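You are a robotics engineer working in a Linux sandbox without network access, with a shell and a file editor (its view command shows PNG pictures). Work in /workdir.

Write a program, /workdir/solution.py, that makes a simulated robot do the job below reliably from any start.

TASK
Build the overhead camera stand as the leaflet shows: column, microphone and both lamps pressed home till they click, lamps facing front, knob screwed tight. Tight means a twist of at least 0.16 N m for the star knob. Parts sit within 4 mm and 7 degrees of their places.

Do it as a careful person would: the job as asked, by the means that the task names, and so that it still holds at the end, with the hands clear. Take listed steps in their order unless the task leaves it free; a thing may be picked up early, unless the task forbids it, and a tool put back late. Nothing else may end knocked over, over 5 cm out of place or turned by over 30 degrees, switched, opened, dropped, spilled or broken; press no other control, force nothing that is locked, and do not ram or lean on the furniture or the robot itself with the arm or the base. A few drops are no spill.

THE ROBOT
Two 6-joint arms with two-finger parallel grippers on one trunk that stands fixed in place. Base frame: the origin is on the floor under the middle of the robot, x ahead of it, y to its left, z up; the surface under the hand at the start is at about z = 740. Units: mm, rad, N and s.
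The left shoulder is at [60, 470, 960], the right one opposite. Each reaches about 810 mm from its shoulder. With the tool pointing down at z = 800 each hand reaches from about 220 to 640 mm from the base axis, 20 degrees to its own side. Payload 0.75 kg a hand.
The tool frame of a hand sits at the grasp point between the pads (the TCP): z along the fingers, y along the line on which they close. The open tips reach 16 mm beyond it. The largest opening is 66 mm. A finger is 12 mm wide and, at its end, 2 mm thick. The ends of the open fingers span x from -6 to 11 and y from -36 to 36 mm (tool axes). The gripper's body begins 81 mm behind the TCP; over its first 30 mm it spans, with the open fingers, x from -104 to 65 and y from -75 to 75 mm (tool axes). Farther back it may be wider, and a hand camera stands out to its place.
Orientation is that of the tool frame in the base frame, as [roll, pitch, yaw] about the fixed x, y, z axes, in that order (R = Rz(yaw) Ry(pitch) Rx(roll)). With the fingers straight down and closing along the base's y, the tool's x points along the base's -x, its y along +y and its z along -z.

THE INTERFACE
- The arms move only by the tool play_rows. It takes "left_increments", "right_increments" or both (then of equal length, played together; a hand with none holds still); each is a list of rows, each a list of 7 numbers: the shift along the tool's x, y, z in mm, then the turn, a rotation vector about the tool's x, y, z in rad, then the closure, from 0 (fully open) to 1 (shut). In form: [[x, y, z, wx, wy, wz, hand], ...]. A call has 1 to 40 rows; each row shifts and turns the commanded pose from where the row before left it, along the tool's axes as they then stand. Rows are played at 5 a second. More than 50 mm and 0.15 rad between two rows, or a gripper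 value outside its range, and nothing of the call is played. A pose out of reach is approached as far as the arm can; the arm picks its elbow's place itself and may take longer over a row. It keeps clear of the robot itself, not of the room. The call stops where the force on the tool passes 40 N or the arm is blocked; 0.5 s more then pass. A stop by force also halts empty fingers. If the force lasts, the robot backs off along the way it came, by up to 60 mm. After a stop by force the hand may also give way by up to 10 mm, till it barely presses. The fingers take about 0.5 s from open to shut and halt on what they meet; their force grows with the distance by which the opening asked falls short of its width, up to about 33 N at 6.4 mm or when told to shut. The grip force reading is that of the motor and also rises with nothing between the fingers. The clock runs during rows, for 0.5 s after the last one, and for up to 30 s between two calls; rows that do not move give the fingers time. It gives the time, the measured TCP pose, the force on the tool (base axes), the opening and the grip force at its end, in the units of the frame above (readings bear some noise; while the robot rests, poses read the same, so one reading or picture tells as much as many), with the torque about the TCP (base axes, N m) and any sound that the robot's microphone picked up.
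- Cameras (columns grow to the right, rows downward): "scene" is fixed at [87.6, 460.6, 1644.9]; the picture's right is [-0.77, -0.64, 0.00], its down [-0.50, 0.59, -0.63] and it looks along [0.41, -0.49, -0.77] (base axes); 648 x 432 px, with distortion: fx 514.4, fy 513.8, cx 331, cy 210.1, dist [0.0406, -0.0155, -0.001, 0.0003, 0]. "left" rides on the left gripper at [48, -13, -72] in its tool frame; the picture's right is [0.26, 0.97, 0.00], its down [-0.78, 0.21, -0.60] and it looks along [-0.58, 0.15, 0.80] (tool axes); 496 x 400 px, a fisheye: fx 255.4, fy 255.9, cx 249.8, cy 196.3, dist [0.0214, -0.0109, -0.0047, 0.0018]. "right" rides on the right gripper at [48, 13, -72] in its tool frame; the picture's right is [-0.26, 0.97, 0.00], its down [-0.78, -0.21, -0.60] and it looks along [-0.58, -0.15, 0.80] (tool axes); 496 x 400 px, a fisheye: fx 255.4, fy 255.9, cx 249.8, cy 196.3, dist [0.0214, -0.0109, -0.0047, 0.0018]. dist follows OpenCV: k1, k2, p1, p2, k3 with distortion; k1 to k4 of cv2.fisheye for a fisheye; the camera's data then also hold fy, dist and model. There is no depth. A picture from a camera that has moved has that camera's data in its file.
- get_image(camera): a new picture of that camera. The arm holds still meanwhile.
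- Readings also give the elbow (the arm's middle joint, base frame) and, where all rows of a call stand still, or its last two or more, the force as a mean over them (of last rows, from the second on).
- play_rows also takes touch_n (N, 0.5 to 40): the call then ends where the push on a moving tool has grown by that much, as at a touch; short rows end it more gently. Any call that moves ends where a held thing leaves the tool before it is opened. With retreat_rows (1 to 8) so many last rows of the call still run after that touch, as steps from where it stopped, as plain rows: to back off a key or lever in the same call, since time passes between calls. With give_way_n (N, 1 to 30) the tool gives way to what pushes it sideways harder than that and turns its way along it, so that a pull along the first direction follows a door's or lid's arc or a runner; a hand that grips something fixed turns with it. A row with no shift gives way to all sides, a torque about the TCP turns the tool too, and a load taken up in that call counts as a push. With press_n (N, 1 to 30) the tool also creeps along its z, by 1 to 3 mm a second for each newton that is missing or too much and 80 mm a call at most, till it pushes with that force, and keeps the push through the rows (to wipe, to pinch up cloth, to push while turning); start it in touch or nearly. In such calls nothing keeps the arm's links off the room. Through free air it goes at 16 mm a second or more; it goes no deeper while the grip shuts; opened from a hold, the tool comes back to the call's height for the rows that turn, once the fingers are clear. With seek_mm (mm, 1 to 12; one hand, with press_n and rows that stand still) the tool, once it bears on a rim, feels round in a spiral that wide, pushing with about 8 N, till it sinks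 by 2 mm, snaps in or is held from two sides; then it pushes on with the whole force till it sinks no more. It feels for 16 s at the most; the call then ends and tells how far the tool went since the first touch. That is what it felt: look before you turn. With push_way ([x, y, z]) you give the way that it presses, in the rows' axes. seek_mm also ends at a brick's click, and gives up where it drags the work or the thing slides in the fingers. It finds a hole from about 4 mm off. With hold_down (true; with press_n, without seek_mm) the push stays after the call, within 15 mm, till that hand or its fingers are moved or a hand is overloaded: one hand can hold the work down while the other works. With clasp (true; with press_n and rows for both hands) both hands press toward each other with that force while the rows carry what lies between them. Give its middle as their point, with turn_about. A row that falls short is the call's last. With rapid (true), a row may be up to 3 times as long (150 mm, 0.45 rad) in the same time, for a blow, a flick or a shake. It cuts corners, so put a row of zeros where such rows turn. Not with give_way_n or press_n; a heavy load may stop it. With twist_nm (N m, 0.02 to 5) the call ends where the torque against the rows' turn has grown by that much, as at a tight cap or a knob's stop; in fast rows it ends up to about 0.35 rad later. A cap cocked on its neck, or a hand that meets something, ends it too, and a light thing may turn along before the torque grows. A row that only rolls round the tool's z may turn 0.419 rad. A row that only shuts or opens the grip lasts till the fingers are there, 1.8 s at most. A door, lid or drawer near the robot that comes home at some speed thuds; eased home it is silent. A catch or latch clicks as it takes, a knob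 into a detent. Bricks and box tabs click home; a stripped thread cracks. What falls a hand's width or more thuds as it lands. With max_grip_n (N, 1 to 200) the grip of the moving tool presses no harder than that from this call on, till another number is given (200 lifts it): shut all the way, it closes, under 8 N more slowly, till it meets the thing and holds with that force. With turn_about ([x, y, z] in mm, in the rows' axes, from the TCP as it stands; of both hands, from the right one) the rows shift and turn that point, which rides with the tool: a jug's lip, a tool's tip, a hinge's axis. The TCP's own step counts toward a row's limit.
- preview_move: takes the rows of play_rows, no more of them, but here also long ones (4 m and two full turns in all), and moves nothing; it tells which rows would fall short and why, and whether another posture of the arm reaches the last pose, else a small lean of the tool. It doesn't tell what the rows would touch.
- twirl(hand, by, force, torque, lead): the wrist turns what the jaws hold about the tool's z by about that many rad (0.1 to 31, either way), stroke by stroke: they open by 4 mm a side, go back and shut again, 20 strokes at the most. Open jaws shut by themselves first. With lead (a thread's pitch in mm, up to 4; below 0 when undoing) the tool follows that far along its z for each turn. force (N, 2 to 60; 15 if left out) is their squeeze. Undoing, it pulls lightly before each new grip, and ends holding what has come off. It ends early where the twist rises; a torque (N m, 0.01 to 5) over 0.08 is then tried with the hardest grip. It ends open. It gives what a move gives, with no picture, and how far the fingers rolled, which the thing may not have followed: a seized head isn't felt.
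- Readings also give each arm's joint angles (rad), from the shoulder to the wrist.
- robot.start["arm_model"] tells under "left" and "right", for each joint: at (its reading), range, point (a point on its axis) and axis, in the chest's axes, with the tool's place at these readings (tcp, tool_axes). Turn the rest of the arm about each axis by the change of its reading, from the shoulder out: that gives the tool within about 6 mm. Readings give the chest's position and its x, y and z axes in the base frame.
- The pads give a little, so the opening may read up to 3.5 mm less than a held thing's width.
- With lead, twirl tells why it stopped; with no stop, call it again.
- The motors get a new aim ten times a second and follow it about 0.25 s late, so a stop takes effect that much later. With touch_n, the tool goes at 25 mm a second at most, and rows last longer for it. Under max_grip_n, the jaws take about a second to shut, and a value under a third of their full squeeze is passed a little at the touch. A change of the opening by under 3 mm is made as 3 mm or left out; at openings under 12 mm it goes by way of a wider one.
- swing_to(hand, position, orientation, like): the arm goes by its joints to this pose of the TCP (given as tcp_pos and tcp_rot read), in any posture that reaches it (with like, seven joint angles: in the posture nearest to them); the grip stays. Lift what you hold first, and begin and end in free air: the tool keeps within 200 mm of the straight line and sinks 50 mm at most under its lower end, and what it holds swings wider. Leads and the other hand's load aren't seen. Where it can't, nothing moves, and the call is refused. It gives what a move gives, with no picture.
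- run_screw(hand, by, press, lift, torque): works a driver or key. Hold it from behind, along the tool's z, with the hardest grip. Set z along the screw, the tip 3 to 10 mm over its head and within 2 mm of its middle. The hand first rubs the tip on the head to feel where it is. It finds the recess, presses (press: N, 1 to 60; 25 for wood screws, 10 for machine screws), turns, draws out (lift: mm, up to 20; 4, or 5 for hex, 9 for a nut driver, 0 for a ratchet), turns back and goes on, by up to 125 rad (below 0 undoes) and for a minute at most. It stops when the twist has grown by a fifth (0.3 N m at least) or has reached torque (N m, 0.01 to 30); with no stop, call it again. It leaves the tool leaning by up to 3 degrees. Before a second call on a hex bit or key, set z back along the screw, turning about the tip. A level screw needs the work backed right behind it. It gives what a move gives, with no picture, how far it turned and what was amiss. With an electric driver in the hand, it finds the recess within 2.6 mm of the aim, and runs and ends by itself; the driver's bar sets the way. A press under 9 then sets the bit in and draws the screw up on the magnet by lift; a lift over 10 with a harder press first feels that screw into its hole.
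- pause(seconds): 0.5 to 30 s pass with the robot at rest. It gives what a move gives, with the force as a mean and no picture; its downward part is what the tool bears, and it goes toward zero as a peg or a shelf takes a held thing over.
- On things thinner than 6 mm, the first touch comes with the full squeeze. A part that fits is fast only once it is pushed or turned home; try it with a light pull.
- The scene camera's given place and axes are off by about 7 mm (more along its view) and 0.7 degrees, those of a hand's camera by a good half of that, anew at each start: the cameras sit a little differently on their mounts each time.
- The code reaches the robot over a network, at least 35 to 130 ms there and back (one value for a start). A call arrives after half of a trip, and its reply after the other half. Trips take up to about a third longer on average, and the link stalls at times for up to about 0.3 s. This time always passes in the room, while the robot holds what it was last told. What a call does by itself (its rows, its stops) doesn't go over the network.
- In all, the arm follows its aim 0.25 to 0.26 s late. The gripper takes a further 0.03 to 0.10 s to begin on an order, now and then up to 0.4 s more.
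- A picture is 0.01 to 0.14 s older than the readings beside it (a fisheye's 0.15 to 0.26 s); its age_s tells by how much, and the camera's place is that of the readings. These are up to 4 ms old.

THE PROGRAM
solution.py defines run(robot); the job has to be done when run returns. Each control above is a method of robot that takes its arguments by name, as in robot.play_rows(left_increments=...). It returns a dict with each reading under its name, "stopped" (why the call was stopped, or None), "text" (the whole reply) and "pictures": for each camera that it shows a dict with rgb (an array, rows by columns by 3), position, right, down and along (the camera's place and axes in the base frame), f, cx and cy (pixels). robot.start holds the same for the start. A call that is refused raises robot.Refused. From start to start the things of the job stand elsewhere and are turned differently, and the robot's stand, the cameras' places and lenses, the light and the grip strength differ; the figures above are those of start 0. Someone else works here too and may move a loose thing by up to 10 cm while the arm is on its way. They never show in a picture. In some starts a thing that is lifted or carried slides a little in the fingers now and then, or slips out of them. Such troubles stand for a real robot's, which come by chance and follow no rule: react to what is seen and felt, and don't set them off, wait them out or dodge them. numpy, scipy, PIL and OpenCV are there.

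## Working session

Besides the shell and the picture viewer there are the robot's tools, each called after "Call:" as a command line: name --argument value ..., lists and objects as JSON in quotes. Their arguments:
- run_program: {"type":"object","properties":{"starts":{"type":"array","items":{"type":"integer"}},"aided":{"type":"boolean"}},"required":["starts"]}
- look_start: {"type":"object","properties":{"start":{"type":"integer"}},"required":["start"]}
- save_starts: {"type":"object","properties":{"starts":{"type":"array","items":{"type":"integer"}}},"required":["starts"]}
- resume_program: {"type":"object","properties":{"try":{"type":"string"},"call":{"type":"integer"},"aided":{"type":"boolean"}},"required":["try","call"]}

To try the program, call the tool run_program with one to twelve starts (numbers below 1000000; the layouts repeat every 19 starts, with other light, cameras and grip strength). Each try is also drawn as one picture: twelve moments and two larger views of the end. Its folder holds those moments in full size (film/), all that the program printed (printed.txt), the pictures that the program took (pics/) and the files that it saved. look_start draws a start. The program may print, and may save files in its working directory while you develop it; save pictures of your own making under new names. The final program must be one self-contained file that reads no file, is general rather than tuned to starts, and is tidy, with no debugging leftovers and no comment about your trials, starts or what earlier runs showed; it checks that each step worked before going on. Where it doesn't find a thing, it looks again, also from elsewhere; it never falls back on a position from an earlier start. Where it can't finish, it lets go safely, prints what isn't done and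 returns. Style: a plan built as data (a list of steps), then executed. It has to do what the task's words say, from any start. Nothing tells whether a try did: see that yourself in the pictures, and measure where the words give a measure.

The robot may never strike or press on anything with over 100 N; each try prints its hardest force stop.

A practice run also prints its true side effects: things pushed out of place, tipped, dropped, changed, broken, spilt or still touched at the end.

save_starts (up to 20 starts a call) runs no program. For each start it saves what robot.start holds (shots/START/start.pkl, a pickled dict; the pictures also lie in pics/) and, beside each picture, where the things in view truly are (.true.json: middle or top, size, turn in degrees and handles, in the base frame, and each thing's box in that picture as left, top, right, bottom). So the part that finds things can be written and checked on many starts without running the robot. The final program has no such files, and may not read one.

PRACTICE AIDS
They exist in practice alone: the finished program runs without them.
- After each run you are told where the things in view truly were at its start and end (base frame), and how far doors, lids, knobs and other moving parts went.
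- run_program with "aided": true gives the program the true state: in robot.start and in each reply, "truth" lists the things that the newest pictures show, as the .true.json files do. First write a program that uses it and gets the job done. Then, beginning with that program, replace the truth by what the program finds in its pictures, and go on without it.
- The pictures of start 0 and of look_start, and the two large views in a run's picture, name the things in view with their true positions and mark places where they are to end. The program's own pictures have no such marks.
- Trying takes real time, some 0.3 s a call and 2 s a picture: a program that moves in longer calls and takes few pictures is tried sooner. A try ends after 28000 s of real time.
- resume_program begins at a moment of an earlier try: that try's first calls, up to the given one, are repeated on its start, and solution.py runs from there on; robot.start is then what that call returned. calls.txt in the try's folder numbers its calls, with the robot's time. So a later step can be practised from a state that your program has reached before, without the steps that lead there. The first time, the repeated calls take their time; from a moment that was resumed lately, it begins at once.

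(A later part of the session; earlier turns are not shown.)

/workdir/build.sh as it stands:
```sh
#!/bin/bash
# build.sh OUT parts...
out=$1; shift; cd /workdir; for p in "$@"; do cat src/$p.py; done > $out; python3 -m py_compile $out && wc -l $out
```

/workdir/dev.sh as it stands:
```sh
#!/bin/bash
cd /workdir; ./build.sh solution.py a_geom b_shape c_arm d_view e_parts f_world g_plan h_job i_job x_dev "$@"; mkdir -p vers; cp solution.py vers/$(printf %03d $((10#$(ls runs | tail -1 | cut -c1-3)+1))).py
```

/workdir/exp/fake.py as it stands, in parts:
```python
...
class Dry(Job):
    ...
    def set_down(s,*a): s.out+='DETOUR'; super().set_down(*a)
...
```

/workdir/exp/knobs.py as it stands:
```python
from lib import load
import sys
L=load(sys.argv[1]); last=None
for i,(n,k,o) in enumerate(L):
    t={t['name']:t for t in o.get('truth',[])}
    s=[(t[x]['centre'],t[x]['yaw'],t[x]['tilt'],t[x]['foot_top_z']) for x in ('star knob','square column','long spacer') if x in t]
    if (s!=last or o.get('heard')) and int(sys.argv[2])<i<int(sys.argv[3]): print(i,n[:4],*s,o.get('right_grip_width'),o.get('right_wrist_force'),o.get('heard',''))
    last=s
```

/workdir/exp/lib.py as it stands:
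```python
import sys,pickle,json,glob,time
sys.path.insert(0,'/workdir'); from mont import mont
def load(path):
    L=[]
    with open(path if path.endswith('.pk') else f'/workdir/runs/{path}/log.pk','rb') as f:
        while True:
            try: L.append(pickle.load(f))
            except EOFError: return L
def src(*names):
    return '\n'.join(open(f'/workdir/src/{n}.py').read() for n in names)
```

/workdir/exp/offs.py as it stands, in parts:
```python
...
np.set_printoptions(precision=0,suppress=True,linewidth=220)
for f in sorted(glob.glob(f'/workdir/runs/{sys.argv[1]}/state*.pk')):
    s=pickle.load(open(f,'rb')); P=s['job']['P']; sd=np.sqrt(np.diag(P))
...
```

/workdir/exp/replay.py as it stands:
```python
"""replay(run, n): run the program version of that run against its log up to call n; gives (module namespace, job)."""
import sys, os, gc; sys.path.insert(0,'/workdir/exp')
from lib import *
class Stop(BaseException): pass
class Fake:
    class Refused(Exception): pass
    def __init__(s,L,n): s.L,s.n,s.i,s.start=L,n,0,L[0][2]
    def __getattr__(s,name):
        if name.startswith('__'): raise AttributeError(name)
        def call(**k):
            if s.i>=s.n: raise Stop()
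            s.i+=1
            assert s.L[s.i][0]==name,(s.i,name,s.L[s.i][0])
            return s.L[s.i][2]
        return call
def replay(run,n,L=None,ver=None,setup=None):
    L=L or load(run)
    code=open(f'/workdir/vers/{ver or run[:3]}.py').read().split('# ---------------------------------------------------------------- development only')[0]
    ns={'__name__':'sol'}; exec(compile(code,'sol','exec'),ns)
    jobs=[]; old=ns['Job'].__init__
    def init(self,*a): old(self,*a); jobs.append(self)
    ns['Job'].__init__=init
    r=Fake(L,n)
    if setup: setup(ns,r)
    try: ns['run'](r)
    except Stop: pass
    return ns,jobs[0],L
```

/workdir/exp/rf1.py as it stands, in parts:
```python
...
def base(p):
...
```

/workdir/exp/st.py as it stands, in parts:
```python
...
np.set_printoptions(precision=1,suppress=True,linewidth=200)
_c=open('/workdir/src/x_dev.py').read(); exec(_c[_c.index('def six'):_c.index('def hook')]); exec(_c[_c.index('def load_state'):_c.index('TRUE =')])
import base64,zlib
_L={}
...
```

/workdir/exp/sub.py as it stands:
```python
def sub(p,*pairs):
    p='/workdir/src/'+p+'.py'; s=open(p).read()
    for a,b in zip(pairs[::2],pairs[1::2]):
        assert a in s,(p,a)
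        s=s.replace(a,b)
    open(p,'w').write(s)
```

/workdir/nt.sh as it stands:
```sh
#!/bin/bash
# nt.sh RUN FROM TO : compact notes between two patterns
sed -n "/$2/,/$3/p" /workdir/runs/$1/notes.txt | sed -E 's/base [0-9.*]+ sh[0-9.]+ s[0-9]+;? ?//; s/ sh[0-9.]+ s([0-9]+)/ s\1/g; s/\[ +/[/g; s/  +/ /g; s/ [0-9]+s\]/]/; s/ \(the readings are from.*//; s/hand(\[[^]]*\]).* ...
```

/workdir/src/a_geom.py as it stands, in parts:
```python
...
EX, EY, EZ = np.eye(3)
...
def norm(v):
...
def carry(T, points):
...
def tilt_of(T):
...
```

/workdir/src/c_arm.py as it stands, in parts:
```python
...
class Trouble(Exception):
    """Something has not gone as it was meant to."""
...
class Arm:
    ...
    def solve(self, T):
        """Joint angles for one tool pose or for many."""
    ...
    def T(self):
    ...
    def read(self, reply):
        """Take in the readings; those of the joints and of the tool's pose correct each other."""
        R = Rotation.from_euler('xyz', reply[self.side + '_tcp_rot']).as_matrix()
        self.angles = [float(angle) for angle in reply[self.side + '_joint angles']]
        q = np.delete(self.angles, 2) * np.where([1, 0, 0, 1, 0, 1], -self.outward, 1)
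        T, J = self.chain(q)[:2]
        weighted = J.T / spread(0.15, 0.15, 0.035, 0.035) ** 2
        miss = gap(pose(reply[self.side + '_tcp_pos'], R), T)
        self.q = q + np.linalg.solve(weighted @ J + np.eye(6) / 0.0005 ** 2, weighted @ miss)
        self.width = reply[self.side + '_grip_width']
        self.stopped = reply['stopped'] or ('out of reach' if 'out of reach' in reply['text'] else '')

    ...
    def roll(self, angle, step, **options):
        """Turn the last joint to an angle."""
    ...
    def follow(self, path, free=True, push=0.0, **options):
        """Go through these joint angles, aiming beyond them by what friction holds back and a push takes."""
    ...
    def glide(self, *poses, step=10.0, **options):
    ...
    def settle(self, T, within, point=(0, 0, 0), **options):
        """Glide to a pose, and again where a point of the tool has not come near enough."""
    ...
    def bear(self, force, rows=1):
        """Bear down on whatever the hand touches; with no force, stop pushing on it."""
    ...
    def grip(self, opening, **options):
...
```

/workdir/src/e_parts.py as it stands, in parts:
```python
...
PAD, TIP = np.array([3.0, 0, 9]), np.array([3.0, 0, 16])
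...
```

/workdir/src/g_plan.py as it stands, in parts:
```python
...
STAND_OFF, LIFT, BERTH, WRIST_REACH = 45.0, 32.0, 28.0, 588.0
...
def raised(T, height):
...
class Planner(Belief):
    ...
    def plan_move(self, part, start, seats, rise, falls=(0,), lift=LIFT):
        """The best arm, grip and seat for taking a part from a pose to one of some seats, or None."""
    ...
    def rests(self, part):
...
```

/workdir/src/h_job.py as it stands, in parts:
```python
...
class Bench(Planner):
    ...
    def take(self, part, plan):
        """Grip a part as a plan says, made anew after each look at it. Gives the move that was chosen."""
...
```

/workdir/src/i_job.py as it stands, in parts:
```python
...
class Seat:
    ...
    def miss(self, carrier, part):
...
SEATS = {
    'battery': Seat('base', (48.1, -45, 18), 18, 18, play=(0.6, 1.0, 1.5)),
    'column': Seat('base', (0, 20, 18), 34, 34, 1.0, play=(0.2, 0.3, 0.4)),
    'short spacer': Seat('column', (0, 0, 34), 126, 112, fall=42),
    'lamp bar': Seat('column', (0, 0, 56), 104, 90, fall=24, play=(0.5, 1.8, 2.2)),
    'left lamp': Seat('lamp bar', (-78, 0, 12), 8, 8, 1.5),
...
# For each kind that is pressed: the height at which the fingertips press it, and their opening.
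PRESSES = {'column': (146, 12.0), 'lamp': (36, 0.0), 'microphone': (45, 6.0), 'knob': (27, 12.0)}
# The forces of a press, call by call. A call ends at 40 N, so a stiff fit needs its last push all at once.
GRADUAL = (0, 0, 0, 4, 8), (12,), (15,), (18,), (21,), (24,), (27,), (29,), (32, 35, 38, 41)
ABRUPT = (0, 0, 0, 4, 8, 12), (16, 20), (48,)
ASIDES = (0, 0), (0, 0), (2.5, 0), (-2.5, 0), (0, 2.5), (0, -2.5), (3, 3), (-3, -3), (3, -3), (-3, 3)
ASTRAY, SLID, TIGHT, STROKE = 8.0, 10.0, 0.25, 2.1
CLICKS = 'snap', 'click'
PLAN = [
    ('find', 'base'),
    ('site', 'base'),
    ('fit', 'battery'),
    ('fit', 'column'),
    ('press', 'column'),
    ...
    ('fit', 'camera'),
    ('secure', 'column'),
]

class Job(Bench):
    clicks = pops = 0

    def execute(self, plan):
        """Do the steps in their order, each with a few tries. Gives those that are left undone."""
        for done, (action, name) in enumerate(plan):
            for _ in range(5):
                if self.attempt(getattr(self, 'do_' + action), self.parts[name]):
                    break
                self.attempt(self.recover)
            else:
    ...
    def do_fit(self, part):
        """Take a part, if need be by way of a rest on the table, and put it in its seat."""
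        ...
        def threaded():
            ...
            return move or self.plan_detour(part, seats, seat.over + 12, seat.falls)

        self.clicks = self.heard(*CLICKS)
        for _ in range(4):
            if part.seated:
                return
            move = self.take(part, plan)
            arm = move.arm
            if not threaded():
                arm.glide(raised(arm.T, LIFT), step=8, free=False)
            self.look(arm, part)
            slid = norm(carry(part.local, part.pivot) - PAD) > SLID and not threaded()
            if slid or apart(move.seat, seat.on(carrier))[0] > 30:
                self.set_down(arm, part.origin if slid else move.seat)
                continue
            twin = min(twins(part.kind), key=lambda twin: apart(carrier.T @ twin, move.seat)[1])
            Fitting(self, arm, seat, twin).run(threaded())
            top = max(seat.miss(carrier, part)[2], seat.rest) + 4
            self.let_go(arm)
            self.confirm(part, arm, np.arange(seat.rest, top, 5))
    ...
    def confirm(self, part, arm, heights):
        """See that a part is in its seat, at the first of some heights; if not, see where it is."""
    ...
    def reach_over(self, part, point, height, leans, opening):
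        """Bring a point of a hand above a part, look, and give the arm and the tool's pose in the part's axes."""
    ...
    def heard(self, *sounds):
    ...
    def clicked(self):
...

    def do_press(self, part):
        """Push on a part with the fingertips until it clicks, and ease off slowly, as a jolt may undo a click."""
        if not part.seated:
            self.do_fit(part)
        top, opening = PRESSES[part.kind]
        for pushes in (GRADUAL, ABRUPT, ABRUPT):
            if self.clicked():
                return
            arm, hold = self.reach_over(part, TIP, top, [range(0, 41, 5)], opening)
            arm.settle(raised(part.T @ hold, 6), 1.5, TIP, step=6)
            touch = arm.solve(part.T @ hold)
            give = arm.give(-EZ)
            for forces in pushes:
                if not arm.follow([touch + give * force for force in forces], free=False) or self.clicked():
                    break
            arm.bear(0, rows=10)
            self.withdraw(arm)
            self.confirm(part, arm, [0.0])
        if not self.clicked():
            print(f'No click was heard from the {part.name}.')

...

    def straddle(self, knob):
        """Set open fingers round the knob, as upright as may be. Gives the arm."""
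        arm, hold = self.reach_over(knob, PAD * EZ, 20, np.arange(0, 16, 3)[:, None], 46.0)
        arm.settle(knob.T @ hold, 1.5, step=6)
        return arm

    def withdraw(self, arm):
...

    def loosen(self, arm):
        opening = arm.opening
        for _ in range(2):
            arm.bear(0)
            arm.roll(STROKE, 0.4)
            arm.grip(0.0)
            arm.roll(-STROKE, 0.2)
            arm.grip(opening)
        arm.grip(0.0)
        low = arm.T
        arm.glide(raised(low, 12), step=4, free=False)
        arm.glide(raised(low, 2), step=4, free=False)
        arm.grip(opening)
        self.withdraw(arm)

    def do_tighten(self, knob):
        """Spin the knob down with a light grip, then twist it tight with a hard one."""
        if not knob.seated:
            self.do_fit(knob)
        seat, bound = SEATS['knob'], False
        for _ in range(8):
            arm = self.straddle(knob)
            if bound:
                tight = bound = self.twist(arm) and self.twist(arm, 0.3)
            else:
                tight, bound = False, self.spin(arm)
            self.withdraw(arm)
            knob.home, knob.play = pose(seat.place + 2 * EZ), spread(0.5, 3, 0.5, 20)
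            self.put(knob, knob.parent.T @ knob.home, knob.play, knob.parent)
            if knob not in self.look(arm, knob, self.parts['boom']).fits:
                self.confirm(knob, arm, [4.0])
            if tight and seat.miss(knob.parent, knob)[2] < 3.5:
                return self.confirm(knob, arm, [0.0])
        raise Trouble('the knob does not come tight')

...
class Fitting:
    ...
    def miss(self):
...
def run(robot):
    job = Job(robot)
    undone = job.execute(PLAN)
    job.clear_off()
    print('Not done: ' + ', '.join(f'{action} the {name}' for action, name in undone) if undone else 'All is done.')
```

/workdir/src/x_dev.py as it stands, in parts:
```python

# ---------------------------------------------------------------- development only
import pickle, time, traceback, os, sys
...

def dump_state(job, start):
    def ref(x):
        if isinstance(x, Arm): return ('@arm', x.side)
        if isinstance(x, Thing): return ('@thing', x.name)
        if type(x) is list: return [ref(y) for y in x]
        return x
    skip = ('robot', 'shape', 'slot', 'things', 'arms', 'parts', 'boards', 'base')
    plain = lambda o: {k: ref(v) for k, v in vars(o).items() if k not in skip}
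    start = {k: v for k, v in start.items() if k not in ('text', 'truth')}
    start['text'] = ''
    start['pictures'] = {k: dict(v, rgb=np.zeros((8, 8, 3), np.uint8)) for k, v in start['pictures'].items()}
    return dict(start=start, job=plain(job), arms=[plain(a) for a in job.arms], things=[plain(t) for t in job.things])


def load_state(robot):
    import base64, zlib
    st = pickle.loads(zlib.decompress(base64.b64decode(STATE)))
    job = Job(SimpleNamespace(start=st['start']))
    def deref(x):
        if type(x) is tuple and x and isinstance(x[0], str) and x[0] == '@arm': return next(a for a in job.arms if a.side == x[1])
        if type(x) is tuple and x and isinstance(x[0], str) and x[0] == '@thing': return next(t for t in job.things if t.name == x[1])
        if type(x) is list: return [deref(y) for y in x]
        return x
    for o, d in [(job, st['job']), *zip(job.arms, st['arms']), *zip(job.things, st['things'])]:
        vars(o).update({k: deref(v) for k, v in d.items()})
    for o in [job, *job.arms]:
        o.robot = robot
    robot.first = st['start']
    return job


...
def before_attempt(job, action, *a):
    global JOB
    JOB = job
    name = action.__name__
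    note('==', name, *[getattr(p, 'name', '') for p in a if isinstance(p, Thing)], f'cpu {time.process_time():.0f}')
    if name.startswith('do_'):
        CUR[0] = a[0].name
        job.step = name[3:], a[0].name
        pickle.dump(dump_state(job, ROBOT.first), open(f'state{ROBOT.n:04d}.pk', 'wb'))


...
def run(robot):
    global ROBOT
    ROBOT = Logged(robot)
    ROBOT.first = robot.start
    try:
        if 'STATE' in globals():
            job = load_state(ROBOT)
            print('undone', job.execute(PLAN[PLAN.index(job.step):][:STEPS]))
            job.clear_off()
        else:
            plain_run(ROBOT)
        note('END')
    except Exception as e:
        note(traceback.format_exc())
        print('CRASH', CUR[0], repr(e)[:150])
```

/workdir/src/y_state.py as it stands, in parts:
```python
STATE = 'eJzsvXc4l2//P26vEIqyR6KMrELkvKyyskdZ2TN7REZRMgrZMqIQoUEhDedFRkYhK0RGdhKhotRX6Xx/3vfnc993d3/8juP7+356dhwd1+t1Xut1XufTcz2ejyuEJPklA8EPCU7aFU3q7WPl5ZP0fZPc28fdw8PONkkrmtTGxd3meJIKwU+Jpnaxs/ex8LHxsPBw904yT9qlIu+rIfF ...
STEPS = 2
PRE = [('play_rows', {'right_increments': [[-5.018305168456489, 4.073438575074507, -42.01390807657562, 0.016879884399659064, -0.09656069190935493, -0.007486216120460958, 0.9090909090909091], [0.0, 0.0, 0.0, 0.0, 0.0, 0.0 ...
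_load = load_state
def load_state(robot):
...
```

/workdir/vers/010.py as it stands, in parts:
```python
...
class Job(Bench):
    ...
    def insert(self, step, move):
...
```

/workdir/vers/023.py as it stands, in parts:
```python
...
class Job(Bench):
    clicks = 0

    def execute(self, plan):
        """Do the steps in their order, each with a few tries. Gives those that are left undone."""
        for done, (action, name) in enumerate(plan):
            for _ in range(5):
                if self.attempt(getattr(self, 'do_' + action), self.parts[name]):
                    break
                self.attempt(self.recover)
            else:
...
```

```bash
cd /workdir; cp src/y_state.py tmp/y58.py; cat >> src/y_state.py <<'E'

def do_secure(self, _):
    knob = self.parts['knob']
    self.clicks = self.heard(*CLICKS)
    self.loosen(self.straddle(knob))
    for lift in (18, 30, 40, 6):
        arm, hold = self.reach_over(knob, TIP, 27, [range(0, 41, 5)], 12.0)
        arm.settle(raised(knob.T @ hold, 6), 1.5, TIP, step=6)
        touch, give = arm.solve(knob.T @ hold), arm.give(-EZ)
        for forces in GRADUAL[:5]:
            if not arm.follow([touch + give * force for force in forces], free=False) or self.clicked():
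                break
        arm.bear(0, rows=10)
        self.withdraw(arm)
        if self.clicked():
            break
        arm = self.straddle(knob)
        arm.grip(0.0)
        low = arm.T
        for h in (3, 6, lift, 2):
            arm.glide(raised(low, h), step=4, free=False)
        arm.grip(46.0)
        self.withdraw(arm)
Job.do_secure = do_secure
E
./dev.sh y_state
```

```text
2567 solution.py
```

Call:
resume_program --try "019_start58" --call 463 --aided true

```text
start 58: the program ran to its end; ended at 1223 s after 143 calls; force stops 0; side effects: none; picture: runs/026_start58/film.png
truly, at the start (base frame, mm): camera stand base middle [544.0, -27.0, 766.0], turned -80.0 degrees; battery pack middle [610.0, -341.0, 781.0], turned -91.0 degrees; short spacer middle [639.0, 212.0, 769.0], turned -84.0 degrees; lamp bar middle [552.0, 274.0, 779.0], turned -84.0 degrees; long spacer middle [632.0, 282.0, 778.0], turned -84.0 degrees; camera boom middle [533.0, -190.0, 781.0], turned -91.0 degrees; counterweight middle [359.0, -348.0, 752.0], turned -3.0 degrees; small camera middle [450.0, -328.0, 766.0], turned -91.0 degrees; square column middle [625.0, 351.0, 824.0], turned -84.0 degrees; little lamp middle [468.0, 310.0, 776.0], turned -84.0 degrees; little lamp middle [477.0, 221.0, 776.0], turned -84.0 degrees; star knob middle [521.0, -270.0, 771.0], turned -91.0 degrees; microphone middle [530.0, -345.0, 781.0], turned -91.0 degrees; boom parts board middle [526.0, -270.0, 753.0], turned -91.0 degrees; leaflet middle [800.0, -300.0, 873.0], turned -96.0 degrees
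truly, at the end (base frame, mm): camera stand base middle [395.0, -47.0, 766.0], turned -90.0 degrees; battery pack middle [350.0, -94.0, 795.0], turned -89.0 degrees; short spacer middle [415.0, -47.0, 803.0], turned -180.0 degrees; lamp bar middle [415.0, -47.0, 827.0], turned -90.0 degrees; long spacer middle [415.0, -47.0, 860.0], turned 180.0 degrees; camera boom middle [385.0, -47.0, 895.0], turned -90.0 degrees; counterweight middle [474.0, -48.0, 905.0], turned 65.0 degrees; small camera middle [303.0, -47.0, 892.0], turned -91.0 degrees; little lamp middle [414.0, 31.0, 844.0], turned -91.0 degrees; little lamp middle [415.0, -125.0, 844.0], turned -90.0 degrees; star knob middle [414.0, -47.0, 923.0], turned 48.0 degrees; microphone middle [359.0, -47.0, 914.0], turned -46.0 degrees; boom parts board middle [526.0, -270.0, 753.0], turned -91.0 degrees; column parts board middle [547.0, 273.0, 753.0], turned -84.0 degrees
undone []
```

```bash
cd /workdir/exp; sed -i "s/,'long spacer'//" knobs.py; python3 knobs.py 026_start58 49 200 | cut -c1-120 | sed 's/play //; s/\.0//g'
```

```text
50 ([414, -46, 923], 50, 0, [909, 936]) 12.2 [3.5, 5.2, 19.9] 
51 ([413, -47, 922], 49, 1, [909, 936]) 12.2 [2.3, 1.6, 20.2] 
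52 ([413, -47, 922], 49, 1, [908, 936]) 12.2 [1.1, 1.8, 21.3] 
53 ([413, -47, 922], 49, 1, [908, 935]) 12.2 [-2, -1.7, 22] 
55 ([413, -47, 922], 49, 1, [908, 936]) 12.2 [0.9, 1.2, 2.3] 
56 ([414, -46, 922], 49, 0, [908, 935]) 12.2 [-2.3, -4, -1.1] 
62 ([414, -47, 922], 49, 0, [908, 935]) 34 [5.5, 6.6, -0.1] 
63 ([415, -47, 924], 49, 0, [910, 937]) 34 [-2.2, -2.7, -2.6] 
64 ([415, -47, 927], 49, 0, [914, 941]) 34 [-1.4, -2.8, -1.3] 
65 ([414, -47, 938], 49, 0, [924, 951]) 34 [-5.8, -6.7, -3.4] 
66 ([415, -47, 923], 49, 0, [909, 936]) 34 [5.8, 5.1, -0.5] 
67 ([414, -46, 923], 49, 0, [909, 936]) 46 [3.1, 4.4, -0.5] 
74 ([414, -47, 923], 49, 0, [909, 936]) 12 [1.1, 1.7, 18.1] 
75 ([414, -47, 922], 49, 1, [908, 935]) 12 [2, 1.6, 21.1] 
77 ([414, -48, 922], 49, 1, [908, 935]) 12 [1.8, 1.7, 28.3] 
78 ([414, -47, 922], 49, 1, [908, 935]) 12 [2.7, 2.4, 32] 
80 ([415, -46, 922], 49, 0, [908, 935]) 12 [0.5, -1.1, -2.8] 
86 ([414, -46, 922], 49, 0, [908, 936]) 34 [-1.6, -1.6, 0.9] 
87 ([414, -46, 925], 49, 0, [912, 939]) 34 [-1.5, -2.2, -3.3] 
88 ([414, -46, 929], 49, 0, [915, 942]) 34 [-1.4, -1.3, -0.3] 
89 ([414, -46, 949], 49, 0, [935, 962]) 34 [-2.7, -2, -2.4] 
90 ([413, -46, 923], 49, 0, [909, 937]) 34 [7, 7.6, -0.1] 
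91 ([415, -47, 923], 49, 0, [909, 936]) 46 [1.4, 2.2, -1.5] 
98 ([414, -47, 923], 49, 0, [909, 936]) 12 [-1, -2.1, 17.3] 
99 ([414, -47, 922], 49, 0, [908, 935]) 12 [3.9, 3.8, 22.1] 
101 ([414, -47, 922], 49, 1, [908, 935]) 12 [1.3, 0.4, 28.4] 
103 ([414, -47, 922], 49, 0, [908, 935]) 12 [0.6, 0.1, 0.4] 
104 ([415, -46, 922], 49, 0, [908, 935]) 12 [-1.8, -0.8, -2] 
111 ([414, -47, 924], 49, 0, [910, 937]) 34 [-2.2, -1.7, -3.2] 
112 ([415, -46, 925], 49, 0, [911, 938]) 34 [-2.8, -2.7, -1.6] 
113 ([415, -47, 959], 49, 0, [945, 972]) 34 [-7.4, -5.9, -4.7] 
114 ([415, -47, 923], 49, 0, [909, 936]) 34 [6, 6.4, 1.4] 
115 ([415, -46, 923], 49, 0, [909, 936]) 46 [4.7, 6, 0.6] 
122 ([415, -47, 923], 49, 0, [909, 936]) 12 [0.6, 0.6, 16.8] 
123 ([414, -47, 922], 49, 0, [908, 935]) 12 [3.5, 3.2, 22.2] 
124 ([414, -48, 922], 49, 1, [908, 935]) 12 [0.7, 0, 24.7] 
128 ([415, -47, 922], 49, 0, [908, 935]) 12 [-0.2, -1.2, -2.2] 
134 ([415, -48, 922], 48, 1, [908, 935]) 34 [4.4, 6.2, 0.9] 
135 ([415, -48, 924], 48, 1, [910, 938]) 34 [-2.4, -2, -4] 
136 ([415, -47, 925], 48, 0, [912, 939]) 34 [-5.3, -6.3, -2.2] 
138 ([415, -47, 924], 48, 1, [911, 938]) 34 [2.6, 3.8, -1.4] 
139 ([414, -47, 923], 48, 0, [909, 936]) 46 [3.8, 3.4, -0.3] 
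```

```bash
cd /workdir/exp; cat > /tmp/e.py <<'E'
from sub import sub
s=open('/workdir/src/i_job.py').read()
a=s.index('    def do_secure(self, _):'); b=s.index('    def straddle(self, knob):')
c=s.index('    def loosen(self, arm):'); d=s.index('    def do_tighten(self, knob):')
sub('i_job', s[a:b], '', s[c:d], '''    def do_unscrew(self, knob):
        """Spin the knob off its stud and lay it on the table."""
        seat, column = SEATS['knob'], self.parts['column']
        self.clicks = self.heard(*CLICKS)
        for _ in range(3 if knob.seated else 0):
            arm = self.straddle(knob)
            opening = arm.opening
            for _ in range(4):
                arm.bear(0)
                arm.roll(STROKE, 0.4)
                arm.grip(0.0)
                arm.roll(-STROKE, 0.3)
                arm.grip(opening)
            self.withdraw(arm)
            self.confirm(knob, arm, [min(seat.miss(column, knob)[2] + 3, seat.rest)])
        if knob.parent is column:
            move = self.take(knob, lambda: self.plan_move(knob, knob.T, self.rests(knob), 30))
            move.arm.glide(raised(move.arm.T, LIFT), step=8, free=False)
            self.set_down(move.arm, move.seat)

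''',
'''    clicks = pops = 0
''','''    clicks = 0
''',
'''    ('secure', 'column'),
]''',''']

# Pressing on the boom can lever the column out of its click; it only takes again when it is pushed on itself.
REPAIR = [
    ('unscrew', 'knob'),
    ('press', 'column'),
    ('fit', 'knob'),
    ('tighten', 'knob'),
]''',
"""'microphone': (45, 6.0), 'knob': (27, 12.0)}""","""'microphone': (45, 6.0), 'stud': (160, 0.0)}""",
'''        top, opening = PRESSES[part.kind]
        for pushes in (GRADUAL, ABRUPT, ABRUPT):''','''        top, opening = PRESSES['stud' if part.kind == 'column' and self.parts['boom'].seated else part.kind]
        for pushes in (GRADUAL, GRADUAL, ABRUPT, ABRUPT):''',
'''GRADUAL = (0, 0, 0, 4, 8), (12,), (15,), (18,), (21,), (24,), (27,), (29,), (32, 35, 38, 41)''',
'''GRADUAL = (0, 0, 0, 4, 8), *zip(range(11, 39, 3))''',
'''                if not arm.follow([touch + give * force for force in forces], free=False) or self.clicked():
                    break
''','''                done = arm.follow([touch + give * force for force in forces], free=False)
                if not done or self.clicked() or pushes is GRADUAL and arm.force > FIRM:
                    break
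''',
'''ASTRAY, SLID, TIGHT, STROKE = 8.0, 10.0, 0.25, 2.1''','''ASTRAY, SLID, FIRM, TIGHT, STROKE = 8.0, 10.0, 32.0, 0.25, 2.1''',
'''    undone = job.execute(PLAN)
''','''    undone = job.execute(PLAN)
    if not undone and job.heard('pop'):
        undone = job.execute(REPAIR)
''')
sub('c_arm',"""        self.width = reply[self.side + '_grip_width']
""","""        self.width, self.force = reply[self.side + '_grip_width'], norm(reply[self.side + '_wrist_force'])
""")
sub('x_dev',"""            print('undone', job.execute(PLAN[PLAN.index(job.step):][:STEPS]))
""","""            print('undone', job.execute((PLAN + REPAIR)[PLAN.index(job.step):][:STEPS]))
""")
E
PYTHONPATH=$PYTHONPATH:. python3 /tmp/e.py; cd ..; sed 's/^STEPS = 2/STEPS = 5/' tmp/y58.py > src/y_state.py; ./dev.sh y_state; grep -n "wrist_force\|grip_width" exp/fake*.py | cut -c1-200
```

```text
2548 solution.py
exp/fake.py:24:                s.rows+=1; s.T[a]=s.T[a]@pose(r[:3],rot(r[3:6])); s.r[a+'_grip_width']=max(66*(1-r[6]),s.w)
```

Call:
resume_program --try "019_start58" --call 463 --aided true

```text
start 58: the program ran to its end; ended at 3483 s after 731 calls; force stops 0; side effects: none; picture: runs/027_start58/film.png
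truly, at the start (base frame, mm): camera stand base middle [544.0, -27.0, 766.0], turned -80.0 degrees; battery pack middle [610.0, -341.0, 781.0], turned -91.0 degrees; short spacer middle [639.0, 212.0, 769.0], turned -84.0 degrees; lamp bar middle [552.0, 274.0, 779.0], turned -84.0 degrees; long spacer middle [632.0, 282.0, 778.0], turned -84.0 degrees; camera boom middle [533.0, -190.0, 781.0], turned -91.0 degrees; counterweight middle [359.0, -348.0, 752.0], turned -3.0 degrees; small camera middle [450.0, -328.0, 766.0], turned -91.0 degrees; square column middle [625.0, 351.0, 824.0], turned -84.0 degrees; little lamp middle [468.0, 310.0, 776.0], turned -84.0 degrees; little lamp middle [477.0, 221.0, 776.0], turned -84.0 degrees; star knob middle [521.0, -270.0, 771.0], turned -91.0 degrees; microphone middle [530.0, -345.0, 781.0], turned -91.0 degrees; boom parts board middle [526.0, -270.0, 753.0], turned -91.0 degrees; leaflet middle [800.0, -300.0, 873.0], turned -96.0 degrees
truly, at the end (base frame, mm): camera stand base middle [393.0, -45.0, 766.0], turned -91.0 degrees; battery pack middle [348.0, -93.0, 795.0], turned -91.0 degrees; short spacer middle [414.0, -46.0, 803.0], turned -180.0 degrees; lamp bar middle [414.0, -46.0, 827.0], turned -89.0 degrees; long spacer middle [414.0, -46.0, 860.0], turned -179.0 degrees; camera boom middle [384.0, -45.0, 895.0], turned -92.0 degrees; counterweight middle [473.0, -48.0, 904.0], turned 65.0 degrees; small camera middle [302.0, -42.0, 893.0], turned -91.0 degrees; square column middle [413.0, -46.0, 838.0], turned -179.0 degrees; little lamp middle [413.0, 32.0, 844.0], turned -90.0 degrees; little lamp middle [414.0, -124.0, 844.0], turned -90.0 degrees; star knob middle [537.0, -81.0, 753.0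], turned -1.0 degrees; microphone middle [358.0, -44.0, 915.0], turned -47.0 degrees; boom parts board middle [525.0, -270.0, 753.0], turned -91.0 degrees; column parts board middle [547.0, 273.0, 753.0], turned -84.0 degrees
Trouble: column the column is not to be found
Trouble: column the column is not to be found
Trouble: column the column is not to be found
Trouble: column the column is not to be found
Trouble: column the column cannot be gripped
undone [('press', 'column'), ('fit', 'knob'), ('tighten', 'knob')]
```

```bash
cd /workdir; ./nt.sh 027_start58 '== do_unscrew' 'zzz' 150 | grep -v " roll \|torque grew" | head -60
```

```text
[25] == do_unscrew knob cpu 5
[27] look r stand 0.79; knob 0.90*0.97 s4 miss[0. -0.3 1.6] t0.2 y0.4
[52] look r stand 0.80; column NONE
[52] choose knob 0.83 at[0.2 0.4 4. ] t0.6 y0.4
[54] look r stand 0.86; knob 0.91*0.97 s1 miss[0.1 0.4 4.4] t0.1 y-0.1
[79] look r stand 0.82; column NONE
[79] choose knob 0.77 at[0.3 0.2 7.3] t0.1 y-18.7
[81] look r stand 0.83; knob 0.82*0.95 s1 miss[-0. 0.2 7.3] t0.2 y-0.1
[107] look r stand 0.81; column NONE
[107] choose knob 0.82 at[0.1 0.1 8.2] t0.4 y14.5
[110] look r stand 0.82; knob 0.90*0.94 s1 miss[0.1 0.3 8.1] t0.3 y0.3 ERR[0.9 1.1 -0.3] tt0/0
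[112] look r stand 0.84; knob 0.87*0.97 s1 miss[0. 0.2 8.3] t0.5 y0.4 ERR[0.8 1. -0.1] tt0/0
[115] look r stand 0.86; knob 0.86*0.96 s1 miss[-0. 0.1 8.4] t0.6 y-0.1 ERR[0.8 1. -0. ] tt0/0
[117] took knob right cost 1.6 w34.6 c[0 0 17] open50.6 lean 24/24 read w34.3 [418.5 -48.5 915. ] t0.5 y-75.2
[118] do_unscrew short [-0.8 0.6 2.3] F [-0.3 -0.5 -2.8]
[121] look r stand 0.75; knob 0.92*0.98 s1 h[2.1 0. 8.1]
[122] set_down short [-1. 1.1 -2.6] F [1. -0.5 6.7]
[127] look r stand 0.72; knob 0.88*0.96 s1
[127] == do_press column cpu 18
[129] look r stand 0.82; column 0.73*0.97 s1 miss[0. 0. 0.2] t0.1 y0.1 ERR[0.1 0.5 -0.9] tt0/0
[132] do_press short [-2.8 -2.7 -15.9] F [2.9 3.3 17.9]
[133] do_press short [-3. -3. -21.4] F [3.6 3.2 20.3]
[134] < play_rows heard: snap
[134] do_press short [-3.6 -4.5 -25.9] F [3.9 4.5 21. ]
[138] look r stand 0.82; base NONE
[138] choose column 0.0 
[141] look l stand 0.68; base 0.74*0.99 s1
[141] choose column 0.0 
[144] look r stand 0.82; base 0.84*0.95 s1
[144] choose column 0.0 
[147] look l stand 0.72; base 0.67*1.00 s1
[147] SEARCH column
[149] look l stand 0.69
[152] look r stand 0.81
[152] choose column 0.46 [457.4 33.6 770.1] t85.2 y96.4
[154] look r stand 0.20 BELIED
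[157] look l stand 0.32
[157] choose column 0.47 [441.4 32.8 788. ] t89.6 y92.2
[157] choose column 0.47 [367.3 -170.2 737.9] t0.3 y-0.2
[160] look r stand 0.60
[163] look l BELIED
[163] choose column 0.0 
[163] choose column 0.0 
[165] look l stand 0.68
[165] choose column 0.0 
[168] look r stand 0.80
[168] choose column 0.0 
[170] look r stand 0.76
[170] choose column 0.0 
[172] look r stand 0.76
[172] choose column 0.0 
[175] look l stand 0.67
[175] choose column 0.0 
[178] look r stand 0.86
[178] choose column 0.0 
[181] look l stand 0.76
[181] choose column 0.0 
[183] look l stand 0.57
[183] choose column 0.0 
[185] look l 
```

```bash
cd /workdir/exp; cat > /tmp/e.py <<'E'
from sub import sub
s=open('/workdir/src/i_job.py').read()
a=s.index('    def do_press(self, part):'); b=s.index('    def straddle(self, knob):')
sub('i_job', s[a:b], '''    def popped(self):
        """Whether something has been heard to come out of its click and not to go home again."""
        return self.heard('pop') > self.heard(*CLICKS) - sum(action == 'press' for action, _ in PLAN)

    def do_press(self, part):
        """Push on a part with the fingertips until it clicks, and ease off slowly, as a jolt may undo a click."""
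        if not part.seated:
            self.do_fit(part)
        buried = part.kind == 'column' and self.parts['boom'].seated
        top, opening = PRESSES['stud' if buried else part.kind]
        for pushes in (GRADUAL, GRADUAL, ABRUPT):
            if self.clicked():
                break
            arm, hold = self.reach_over(part, TIP, top, [range(0, 41, 5)], opening)
            arm.settle(raised(part.T @ hold, 6), 1.5, TIP, step=6)
            touch, give = arm.solve(part.T @ hold), arm.give(-EZ)
            for forces in pushes:
                done = arm.follow([touch + give * force for force in forces], free=False)
                if not done or self.clicked() or pushes is GRADUAL and arm.force > FIRM:
                    break
            arm.bear(0, rows=10)
            self.withdraw(arm)
            if not buried:
                self.confirm(part, arm, [0.0])
        if not self.clicked():
            raise Trouble(f'the {part.name} has not clicked')

''',
'''        self.clicks = self.heard(*CLICKS)
        for _ in range(4):
            if part.seated:''','''        for _ in range(4):
            if part.seated:''',
'''            if not threaded():
                arm.glide(raised(arm.T, LIFT), step=8, free=False)
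''','''            if not threaded():
                self.clicks = self.heard(*CLICKS)
                arm.glide(raised(arm.T, LIFT), step=8, free=False)
''',
"*zip(range(11, 39, 3))","*[(force,) for force in range(11, 39, 3)]",
"job.heard('pop'):","job.popped():")
E
PYTHONPATH=$PYTHONPATH:. python3 /tmp/e.py; cd ..; ./dev.sh y_state
```

```text
2553 solution.py
```

Call:
resume_program --try "019_start58" --call 463 --aided true

```text
start 58: the program ran to its end; ended at 1464 s after 244 calls; force stops 0; side effects: none; picture: runs/028_start58/film.png
truly, at the start (base frame, mm): camera stand base middle [544.0, -27.0, 766.0], turned -80.0 degrees; battery pack middle [610.0, -341.0, 781.0], turned -91.0 degrees; short spacer middle [639.0, 212.0, 769.0], turned -84.0 degrees; lamp bar middle [552.0, 274.0, 779.0], turned -84.0 degrees; long spacer middle [632.0, 282.0, 778.0], turned -84.0 degrees; camera boom middle [533.0, -190.0, 781.0], turned -91.0 degrees; counterweight middle [359.0, -348.0, 752.0], turned -3.0 degrees; small camera middle [450.0, -328.0, 766.0], turned -91.0 degrees; square column middle [625.0, 351.0, 824.0], turned -84.0 degrees; little lamp middle [468.0, 310.0, 776.0], turned -84.0 degrees; little lamp middle [477.0, 221.0, 776.0], turned -84.0 degrees; star knob middle [521.0, -270.0, 771.0], turned -91.0 degrees; microphone middle [530.0, -345.0, 781.0], turned -91.0 degrees; boom parts board middle [526.0, -270.0, 753.0], turned -91.0 degrees; leaflet middle [800.0, -300.0, 873.0], turned -96.0 degrees
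truly, at the end (base frame, mm): camera stand base middle [395.0, -47.0, 766.0], turned -90.0 degrees; battery pack middle [350.0, -94.0, 795.0], turned -89.0 degrees; short spacer middle [415.0, -46.0, 803.0], turned 180.0 degrees; lamp bar middle [415.0, -46.0, 827.0], turned -90.0 degrees; long spacer middle [414.0, -46.0, 860.0], turned 180.0 degrees; camera boom middle [385.0, -46.0, 895.0], turned -90.0 degrees; counterweight middle [474.0, -46.0, 904.0], turned 66.0 degrees; small camera middle [302.0, -46.0, 893.0], turned -90.0 degrees; little lamp middle [415.0, 32.0, 844.0], turned -91.0 degrees; little lamp middle [414.0, -124.0, 844.0], turned -90.0 degrees; star knob middle [415.0, -46.0, 920.0], turned -24.0 degrees; microphone middle [359.0, -46.0, 914.0], turned -45.0 degrees; boom parts board middle [526.0, -270.0, 753.0], turned -91.0 degrees; column parts board middle [547.0, 273.0, 753.0], turned -84.0 degrees
undone []
```

```bash
cd /workdir; ./nt.sh 028_start58 '== do_press' 'zzz' 150 | grep -v "roll True\|torque grew" | head -50
```

```text
[128] == do_press column cpu 18
[130] look r stand 0.79; column 0.72*0.92 s1 miss[0. -0. 0.2] t0.3 y0.0 ERR[0.2 0.6 -0.8] tt1/0
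[133] do_press short [-1.7 -3.1 -16.1] F [2.8 3. 17.4]
[134] < play_rows heard: snap
[134] do_press short [-2.8 -3.1 -20.6] F [2.8 4.2 18.6]
[137] == do_fit knob cpu 19
[139] look r stand 0.73; knob 0.94*0.95 s0
[142] look r stand 0.71; knob 0.91*0.95 s0
[144] took knob right cost 1.8 w34.6 c[0 0 17] open50.6 lean 24/25 read w34.5 [539.1 -81.5 739.6] t0.7 y-1.5
[145] do_fit short [-0.9 -0.5 -0.7] F [2.2 1.5 -2.6]
[146] look r stand 0.76; knob 0.91*0.97 s1 h[1. 0.1 8.5]
[148] look r stand 0.80; knob 0.90*0.97 s0 miss[-2.3 -2.5 22.8] t0.3 y0.2 ERR[0.4 0.7 0.4] tt2/0 h[1.1 0.1 8.4]; column NONE
[150] look r stand 0.81; knob 0.91*0.97 s0 miss[-0.5 0. 16.9] t0.2 y-0.1 ERR[0.1 1.2 0.5] tt2/0 h[1.1 0.1 8.3]; column NONE
[151] work_in short [-0.3 -0.1 -3.8] F [-1.5 -2.1 7.9] miss [-0.2 0.3 8.4]
[153] look r stand 0.82; knob 0.76*0.96 s1 miss[0.2 0.2 8.4] t0.4 y-0.4 ERR[-0.4 0.4 -0. ] tt0/0 h[1.2 0.1 8.5]; column NONE
[158] look r stand 0.81; column NONE
[158] choose knob 0.82 at[0.1 0.7 8.2] t0.8 y23.8
[158] == do_tighten knob cpu 25
[160] look r stand 0.85; knob 0.90*0.98 s1 miss[-0.1 0.3 7.9] t0.1 y-0.3
[190] look r stand 0.86; knob 0.90*0.96 s1 miss[0.2 0.1 4.1] t0.1 y0.2; boom 0.85*0.98 s1
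[192] look r stand 0.82; knob 0.89*0.95 s1 miss[0.1 0.1 4.2] t0.1 y0.5
[217] roll False 0.1 q6 -1.95 w35.0 [419.1 -49.7 937.3] Tz -0.24 (920.0, -17.0)
[221] look r stand 0.80; knob 0.91*0.95 s1 miss[0.1 -0.1 0.7] t0.0 y-0.2; boom 0.80*0.94 s1
[224] look r stand 0.85; knob 0.90*0.95 s1 miss[0.1 0. 0.9] t0.1 y0.0
[231] roll False 0.25 q6 -0.60 w34.3 [418.3 -47.9 936.8] Tz -0.17 (920.0, -22.0)
[236] roll False 0.25 q6 -0.68 w34.0 [418.2 -46.1 940.2] Tz -0.22 (920.0, -24.0)
[240] look r stand 0.86; knob 0.90*0.99 s1 miss[0.1 -0. 1. ] t0.1 y-0.4; boom 0.86*0.95 s1
[241] look r stand 0.86; column NONE
[241] choose knob 0.88 at[0.1 0. 0.8] t0.3 y13.8
[241] == park cpu 30
[242] == park cpu 30
[244] END
```

```bash
cd /workdir/exp; cat > held_make.py <<'E'
"""cases of held-part tracking: state before the first look with a load + the looks that follow"""
import sys,os,base64,zlib; sys.path.insert(0,'/workdir/exp')
from replay import *
dev=open('/workdir/src/x_dev.py').read()
os.makedirs('/workdir/tmp/held',exist_ok=True)
for d in sorted(sum([glob.glob(f'/workdir/runs/{r}_start*') for r in sys.argv[1:]],[])):
    run=os.path.basename(d); L=load(run)
    code=open(f'/workdir/vers/{run[:3]}.py').read().split('# ---------------------------------------------------------------- development only')[0]
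    ns={'__name__':'sol','pickle':pickle}; exec(compile(code,'sol','exec'),ns); exec(dev[dev.index('def dump_state'):dev.index('TRUE =')],ns)
    old=ns['Bench'].look; cases=[]
    def look(job,arm,*w):
        if arm.load:
            if not cases or cases[-1]['end']:
                cases.append(dict(run=run,name=arm.load.name,state=pickle.dumps(ns['dump_state'](job,L[0][2])),looks=[],end=False))
            i=r.i+1; prev=next(o for n,k,o in L[i-1::-1] if n!='get_image')
            cases[-1]['looks'].append((i,arm.side,[t.name for t in w],{k:v for k,v in prev.items() if k not in('pictures','truth')},L[i][2]))
        elif cases: cases[-1]['end']=True
        return old(job,arm,*w)
    ns['Bench'].look=look
    for f in sorted(glob.glob(d+'/state*.pk')):
        st=pickle.load(open(f,'rb')); step=st['job']['step']
        if step[0]!='fit': continue
        ns['STATE']=base64.b64encode(zlib.compress(open(f,'rb').read()))
        r=Fake(L,len(L)-1); r.i=int(f[-7:-3]); job=ns['load_state'](r)
        try: job.do_fit(job.parts[step[1]])
        except (Exception,Stop) as e: print(run,step,repr(e)[:80],flush=True)
        if cases: cases[-1]['end']=True
    pickle.dump(cases,open(f'/workdir/tmp/held/{run}.pk','wb')); print(run,len(cases),flush=True)
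E
df -h /workdir | tail -1; (OMP_NUM_THREADS=1 OPENBLAS_NUM_THREADS=1 python3 held_make.py 019 > ../tmp/h1.txt 2>&1; OMP_NUM_THREADS=1 OPENBLAS_NUM_THREADS=1 python3 held_make.py 016 >> ../tmp/h1.txt 2>&1) & OMP_NUM_THREADS=1 OPENBLAS_NUM_THREADS=1 python3 held_make.py 017 > ../tmp/h2.txt 2>&1; wait; cat ../tmp/h1.txt ../tmp/h2.txt | cut -c1-130
```

```text
/dev/vda        252G  9.1G   73G  12% /
Still running in the background as job /tmp/bash_jobs.1000/837bcb235e69 (pid 11002).
```

```bash
cd /workdir/exp && cat > held_eval.py <<'E'
"""held_eval.py PATCH [kinds] : errors of in-hand tracking with the current sources (+ optional patch file)"""
from st import *
import collections, multiprocessing as mp
if sys.argv[1]!='-': exec(open(sys.argv[1]).read())
kinds=sys.argv[2].split(',') if len(sys.argv)>2 else None
TRUE={'base':'camera stand base','battery':'battery pack','boom':'camera boom','camera':'small camera','column':'square column','lamp':'little lamp','knob':'star knob'}
def one(f):
    global STATE
    out=[]
    for c in pickle.load(open(f,'rb')):
        if kinds and not any(k in c['name'] for k in kinds): continue
        STATE=base64.b64encode(zlib.compress(c['state'])); job=load_state(SimpleNamespace(Refused=Exception)); part=job.parts[c['name']]
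        for i,side,w,prev,pic in c['looks']:
            arm=next(a for a in job.arms if a.side==side); arm.read(prev); arm.robot=SimpleNamespace(get_image=lambda **k:pic,Refused=Exception)
            v=job.look(arm,*[job.parts[n] for n in w])
            tr=lambda t:min([x for x in pic['truth'] if x['name']==TRUE.get(t.kind,t.kind)],key=lambda x:norm(x['centre']-t.middle),default=None)
            a,b=tr(part),tr(job.base)
            if a and b and w:
                e=(part.middle-job.base.middle-np.array(a['centre'])+b['centre'])@job.base.T[:3,:3]
                t=tilt_of(part.T); t=min(t,180-t)-min(a['tilt'],180-a['tilt'])
                out.append((c['run'],i,part.kind,np.r_[e,t,carry(part.local,part.pivot)[1],v.fits[part].edges if part in v.fits else 0]))
    return out
with mp.Pool(2) as p: R=sum(p.map(one,sorted(glob.glob('/workdir/tmp/held/*.pk')),1),[])
by=collections.defaultdict(list)
for r in R: by[r[2]].append(r[3])
for k,v in by.items():
    v=np.array(v); print(f'{k:14}',len(v),'mean',v.mean(0)[:4],'sd',v.std(0)[:5],'max',np.abs(v).max(0)[:5],'edges %.2f'%v[:,5].mean(),'none',(v[:,5]==0).sum())
last=None
big=[r for r in R if norm(r[3][:2])>3 or abs(r[3][2])>3.8 or abs(r[3][3])>3.5]
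for r in big:
    if (r[0],r[2])!=last: print(r[0],r[1],r[2],r[3],sum((b[0],b[2])==(r[0],r[2]) for b in big))
    last=r[0],r[2]
E
sleep 240; cat ../tmp/h1.txt ../tmp/h2.txt | cut -c1-130 | grep -v "^01._start.. 1[12]$"; ls ../tmp/held | wc -l
```

```text
019_start56 13
019_start57 13
019_start58 13
019_start59 13
019_start61 ('fit', 'microphone') Trouble('the microphone cannot be gripped')
019_start61 14
017_start43 ('fit', 'right lamp') Trouble('the right lamp could not be taken')
017_start43 ('fit', 'camera') Trouble('the camera slipped out')
017_start43 13
017_start47 6
017_start53 13
017_start54 13
20
```

```bash
cd /workdir/exp; ls ../tmp/held | wc -l; cat /tmp/bash_jobs.1000/837bcb235e69/rc; ps aux | grep held_make | head -3 | cut -c1-150; tail -3 ../tmp/h1.txt
```

```text
28
agent    11367  0.0  0.0   4320  2636 ?        S    23:22   0:00 grep held_make
016_start14 13
016_start16 13
016_start24 13cat: /tmp/bash_jobs.1000/837bcb235e69/rc: No such file or directory
```

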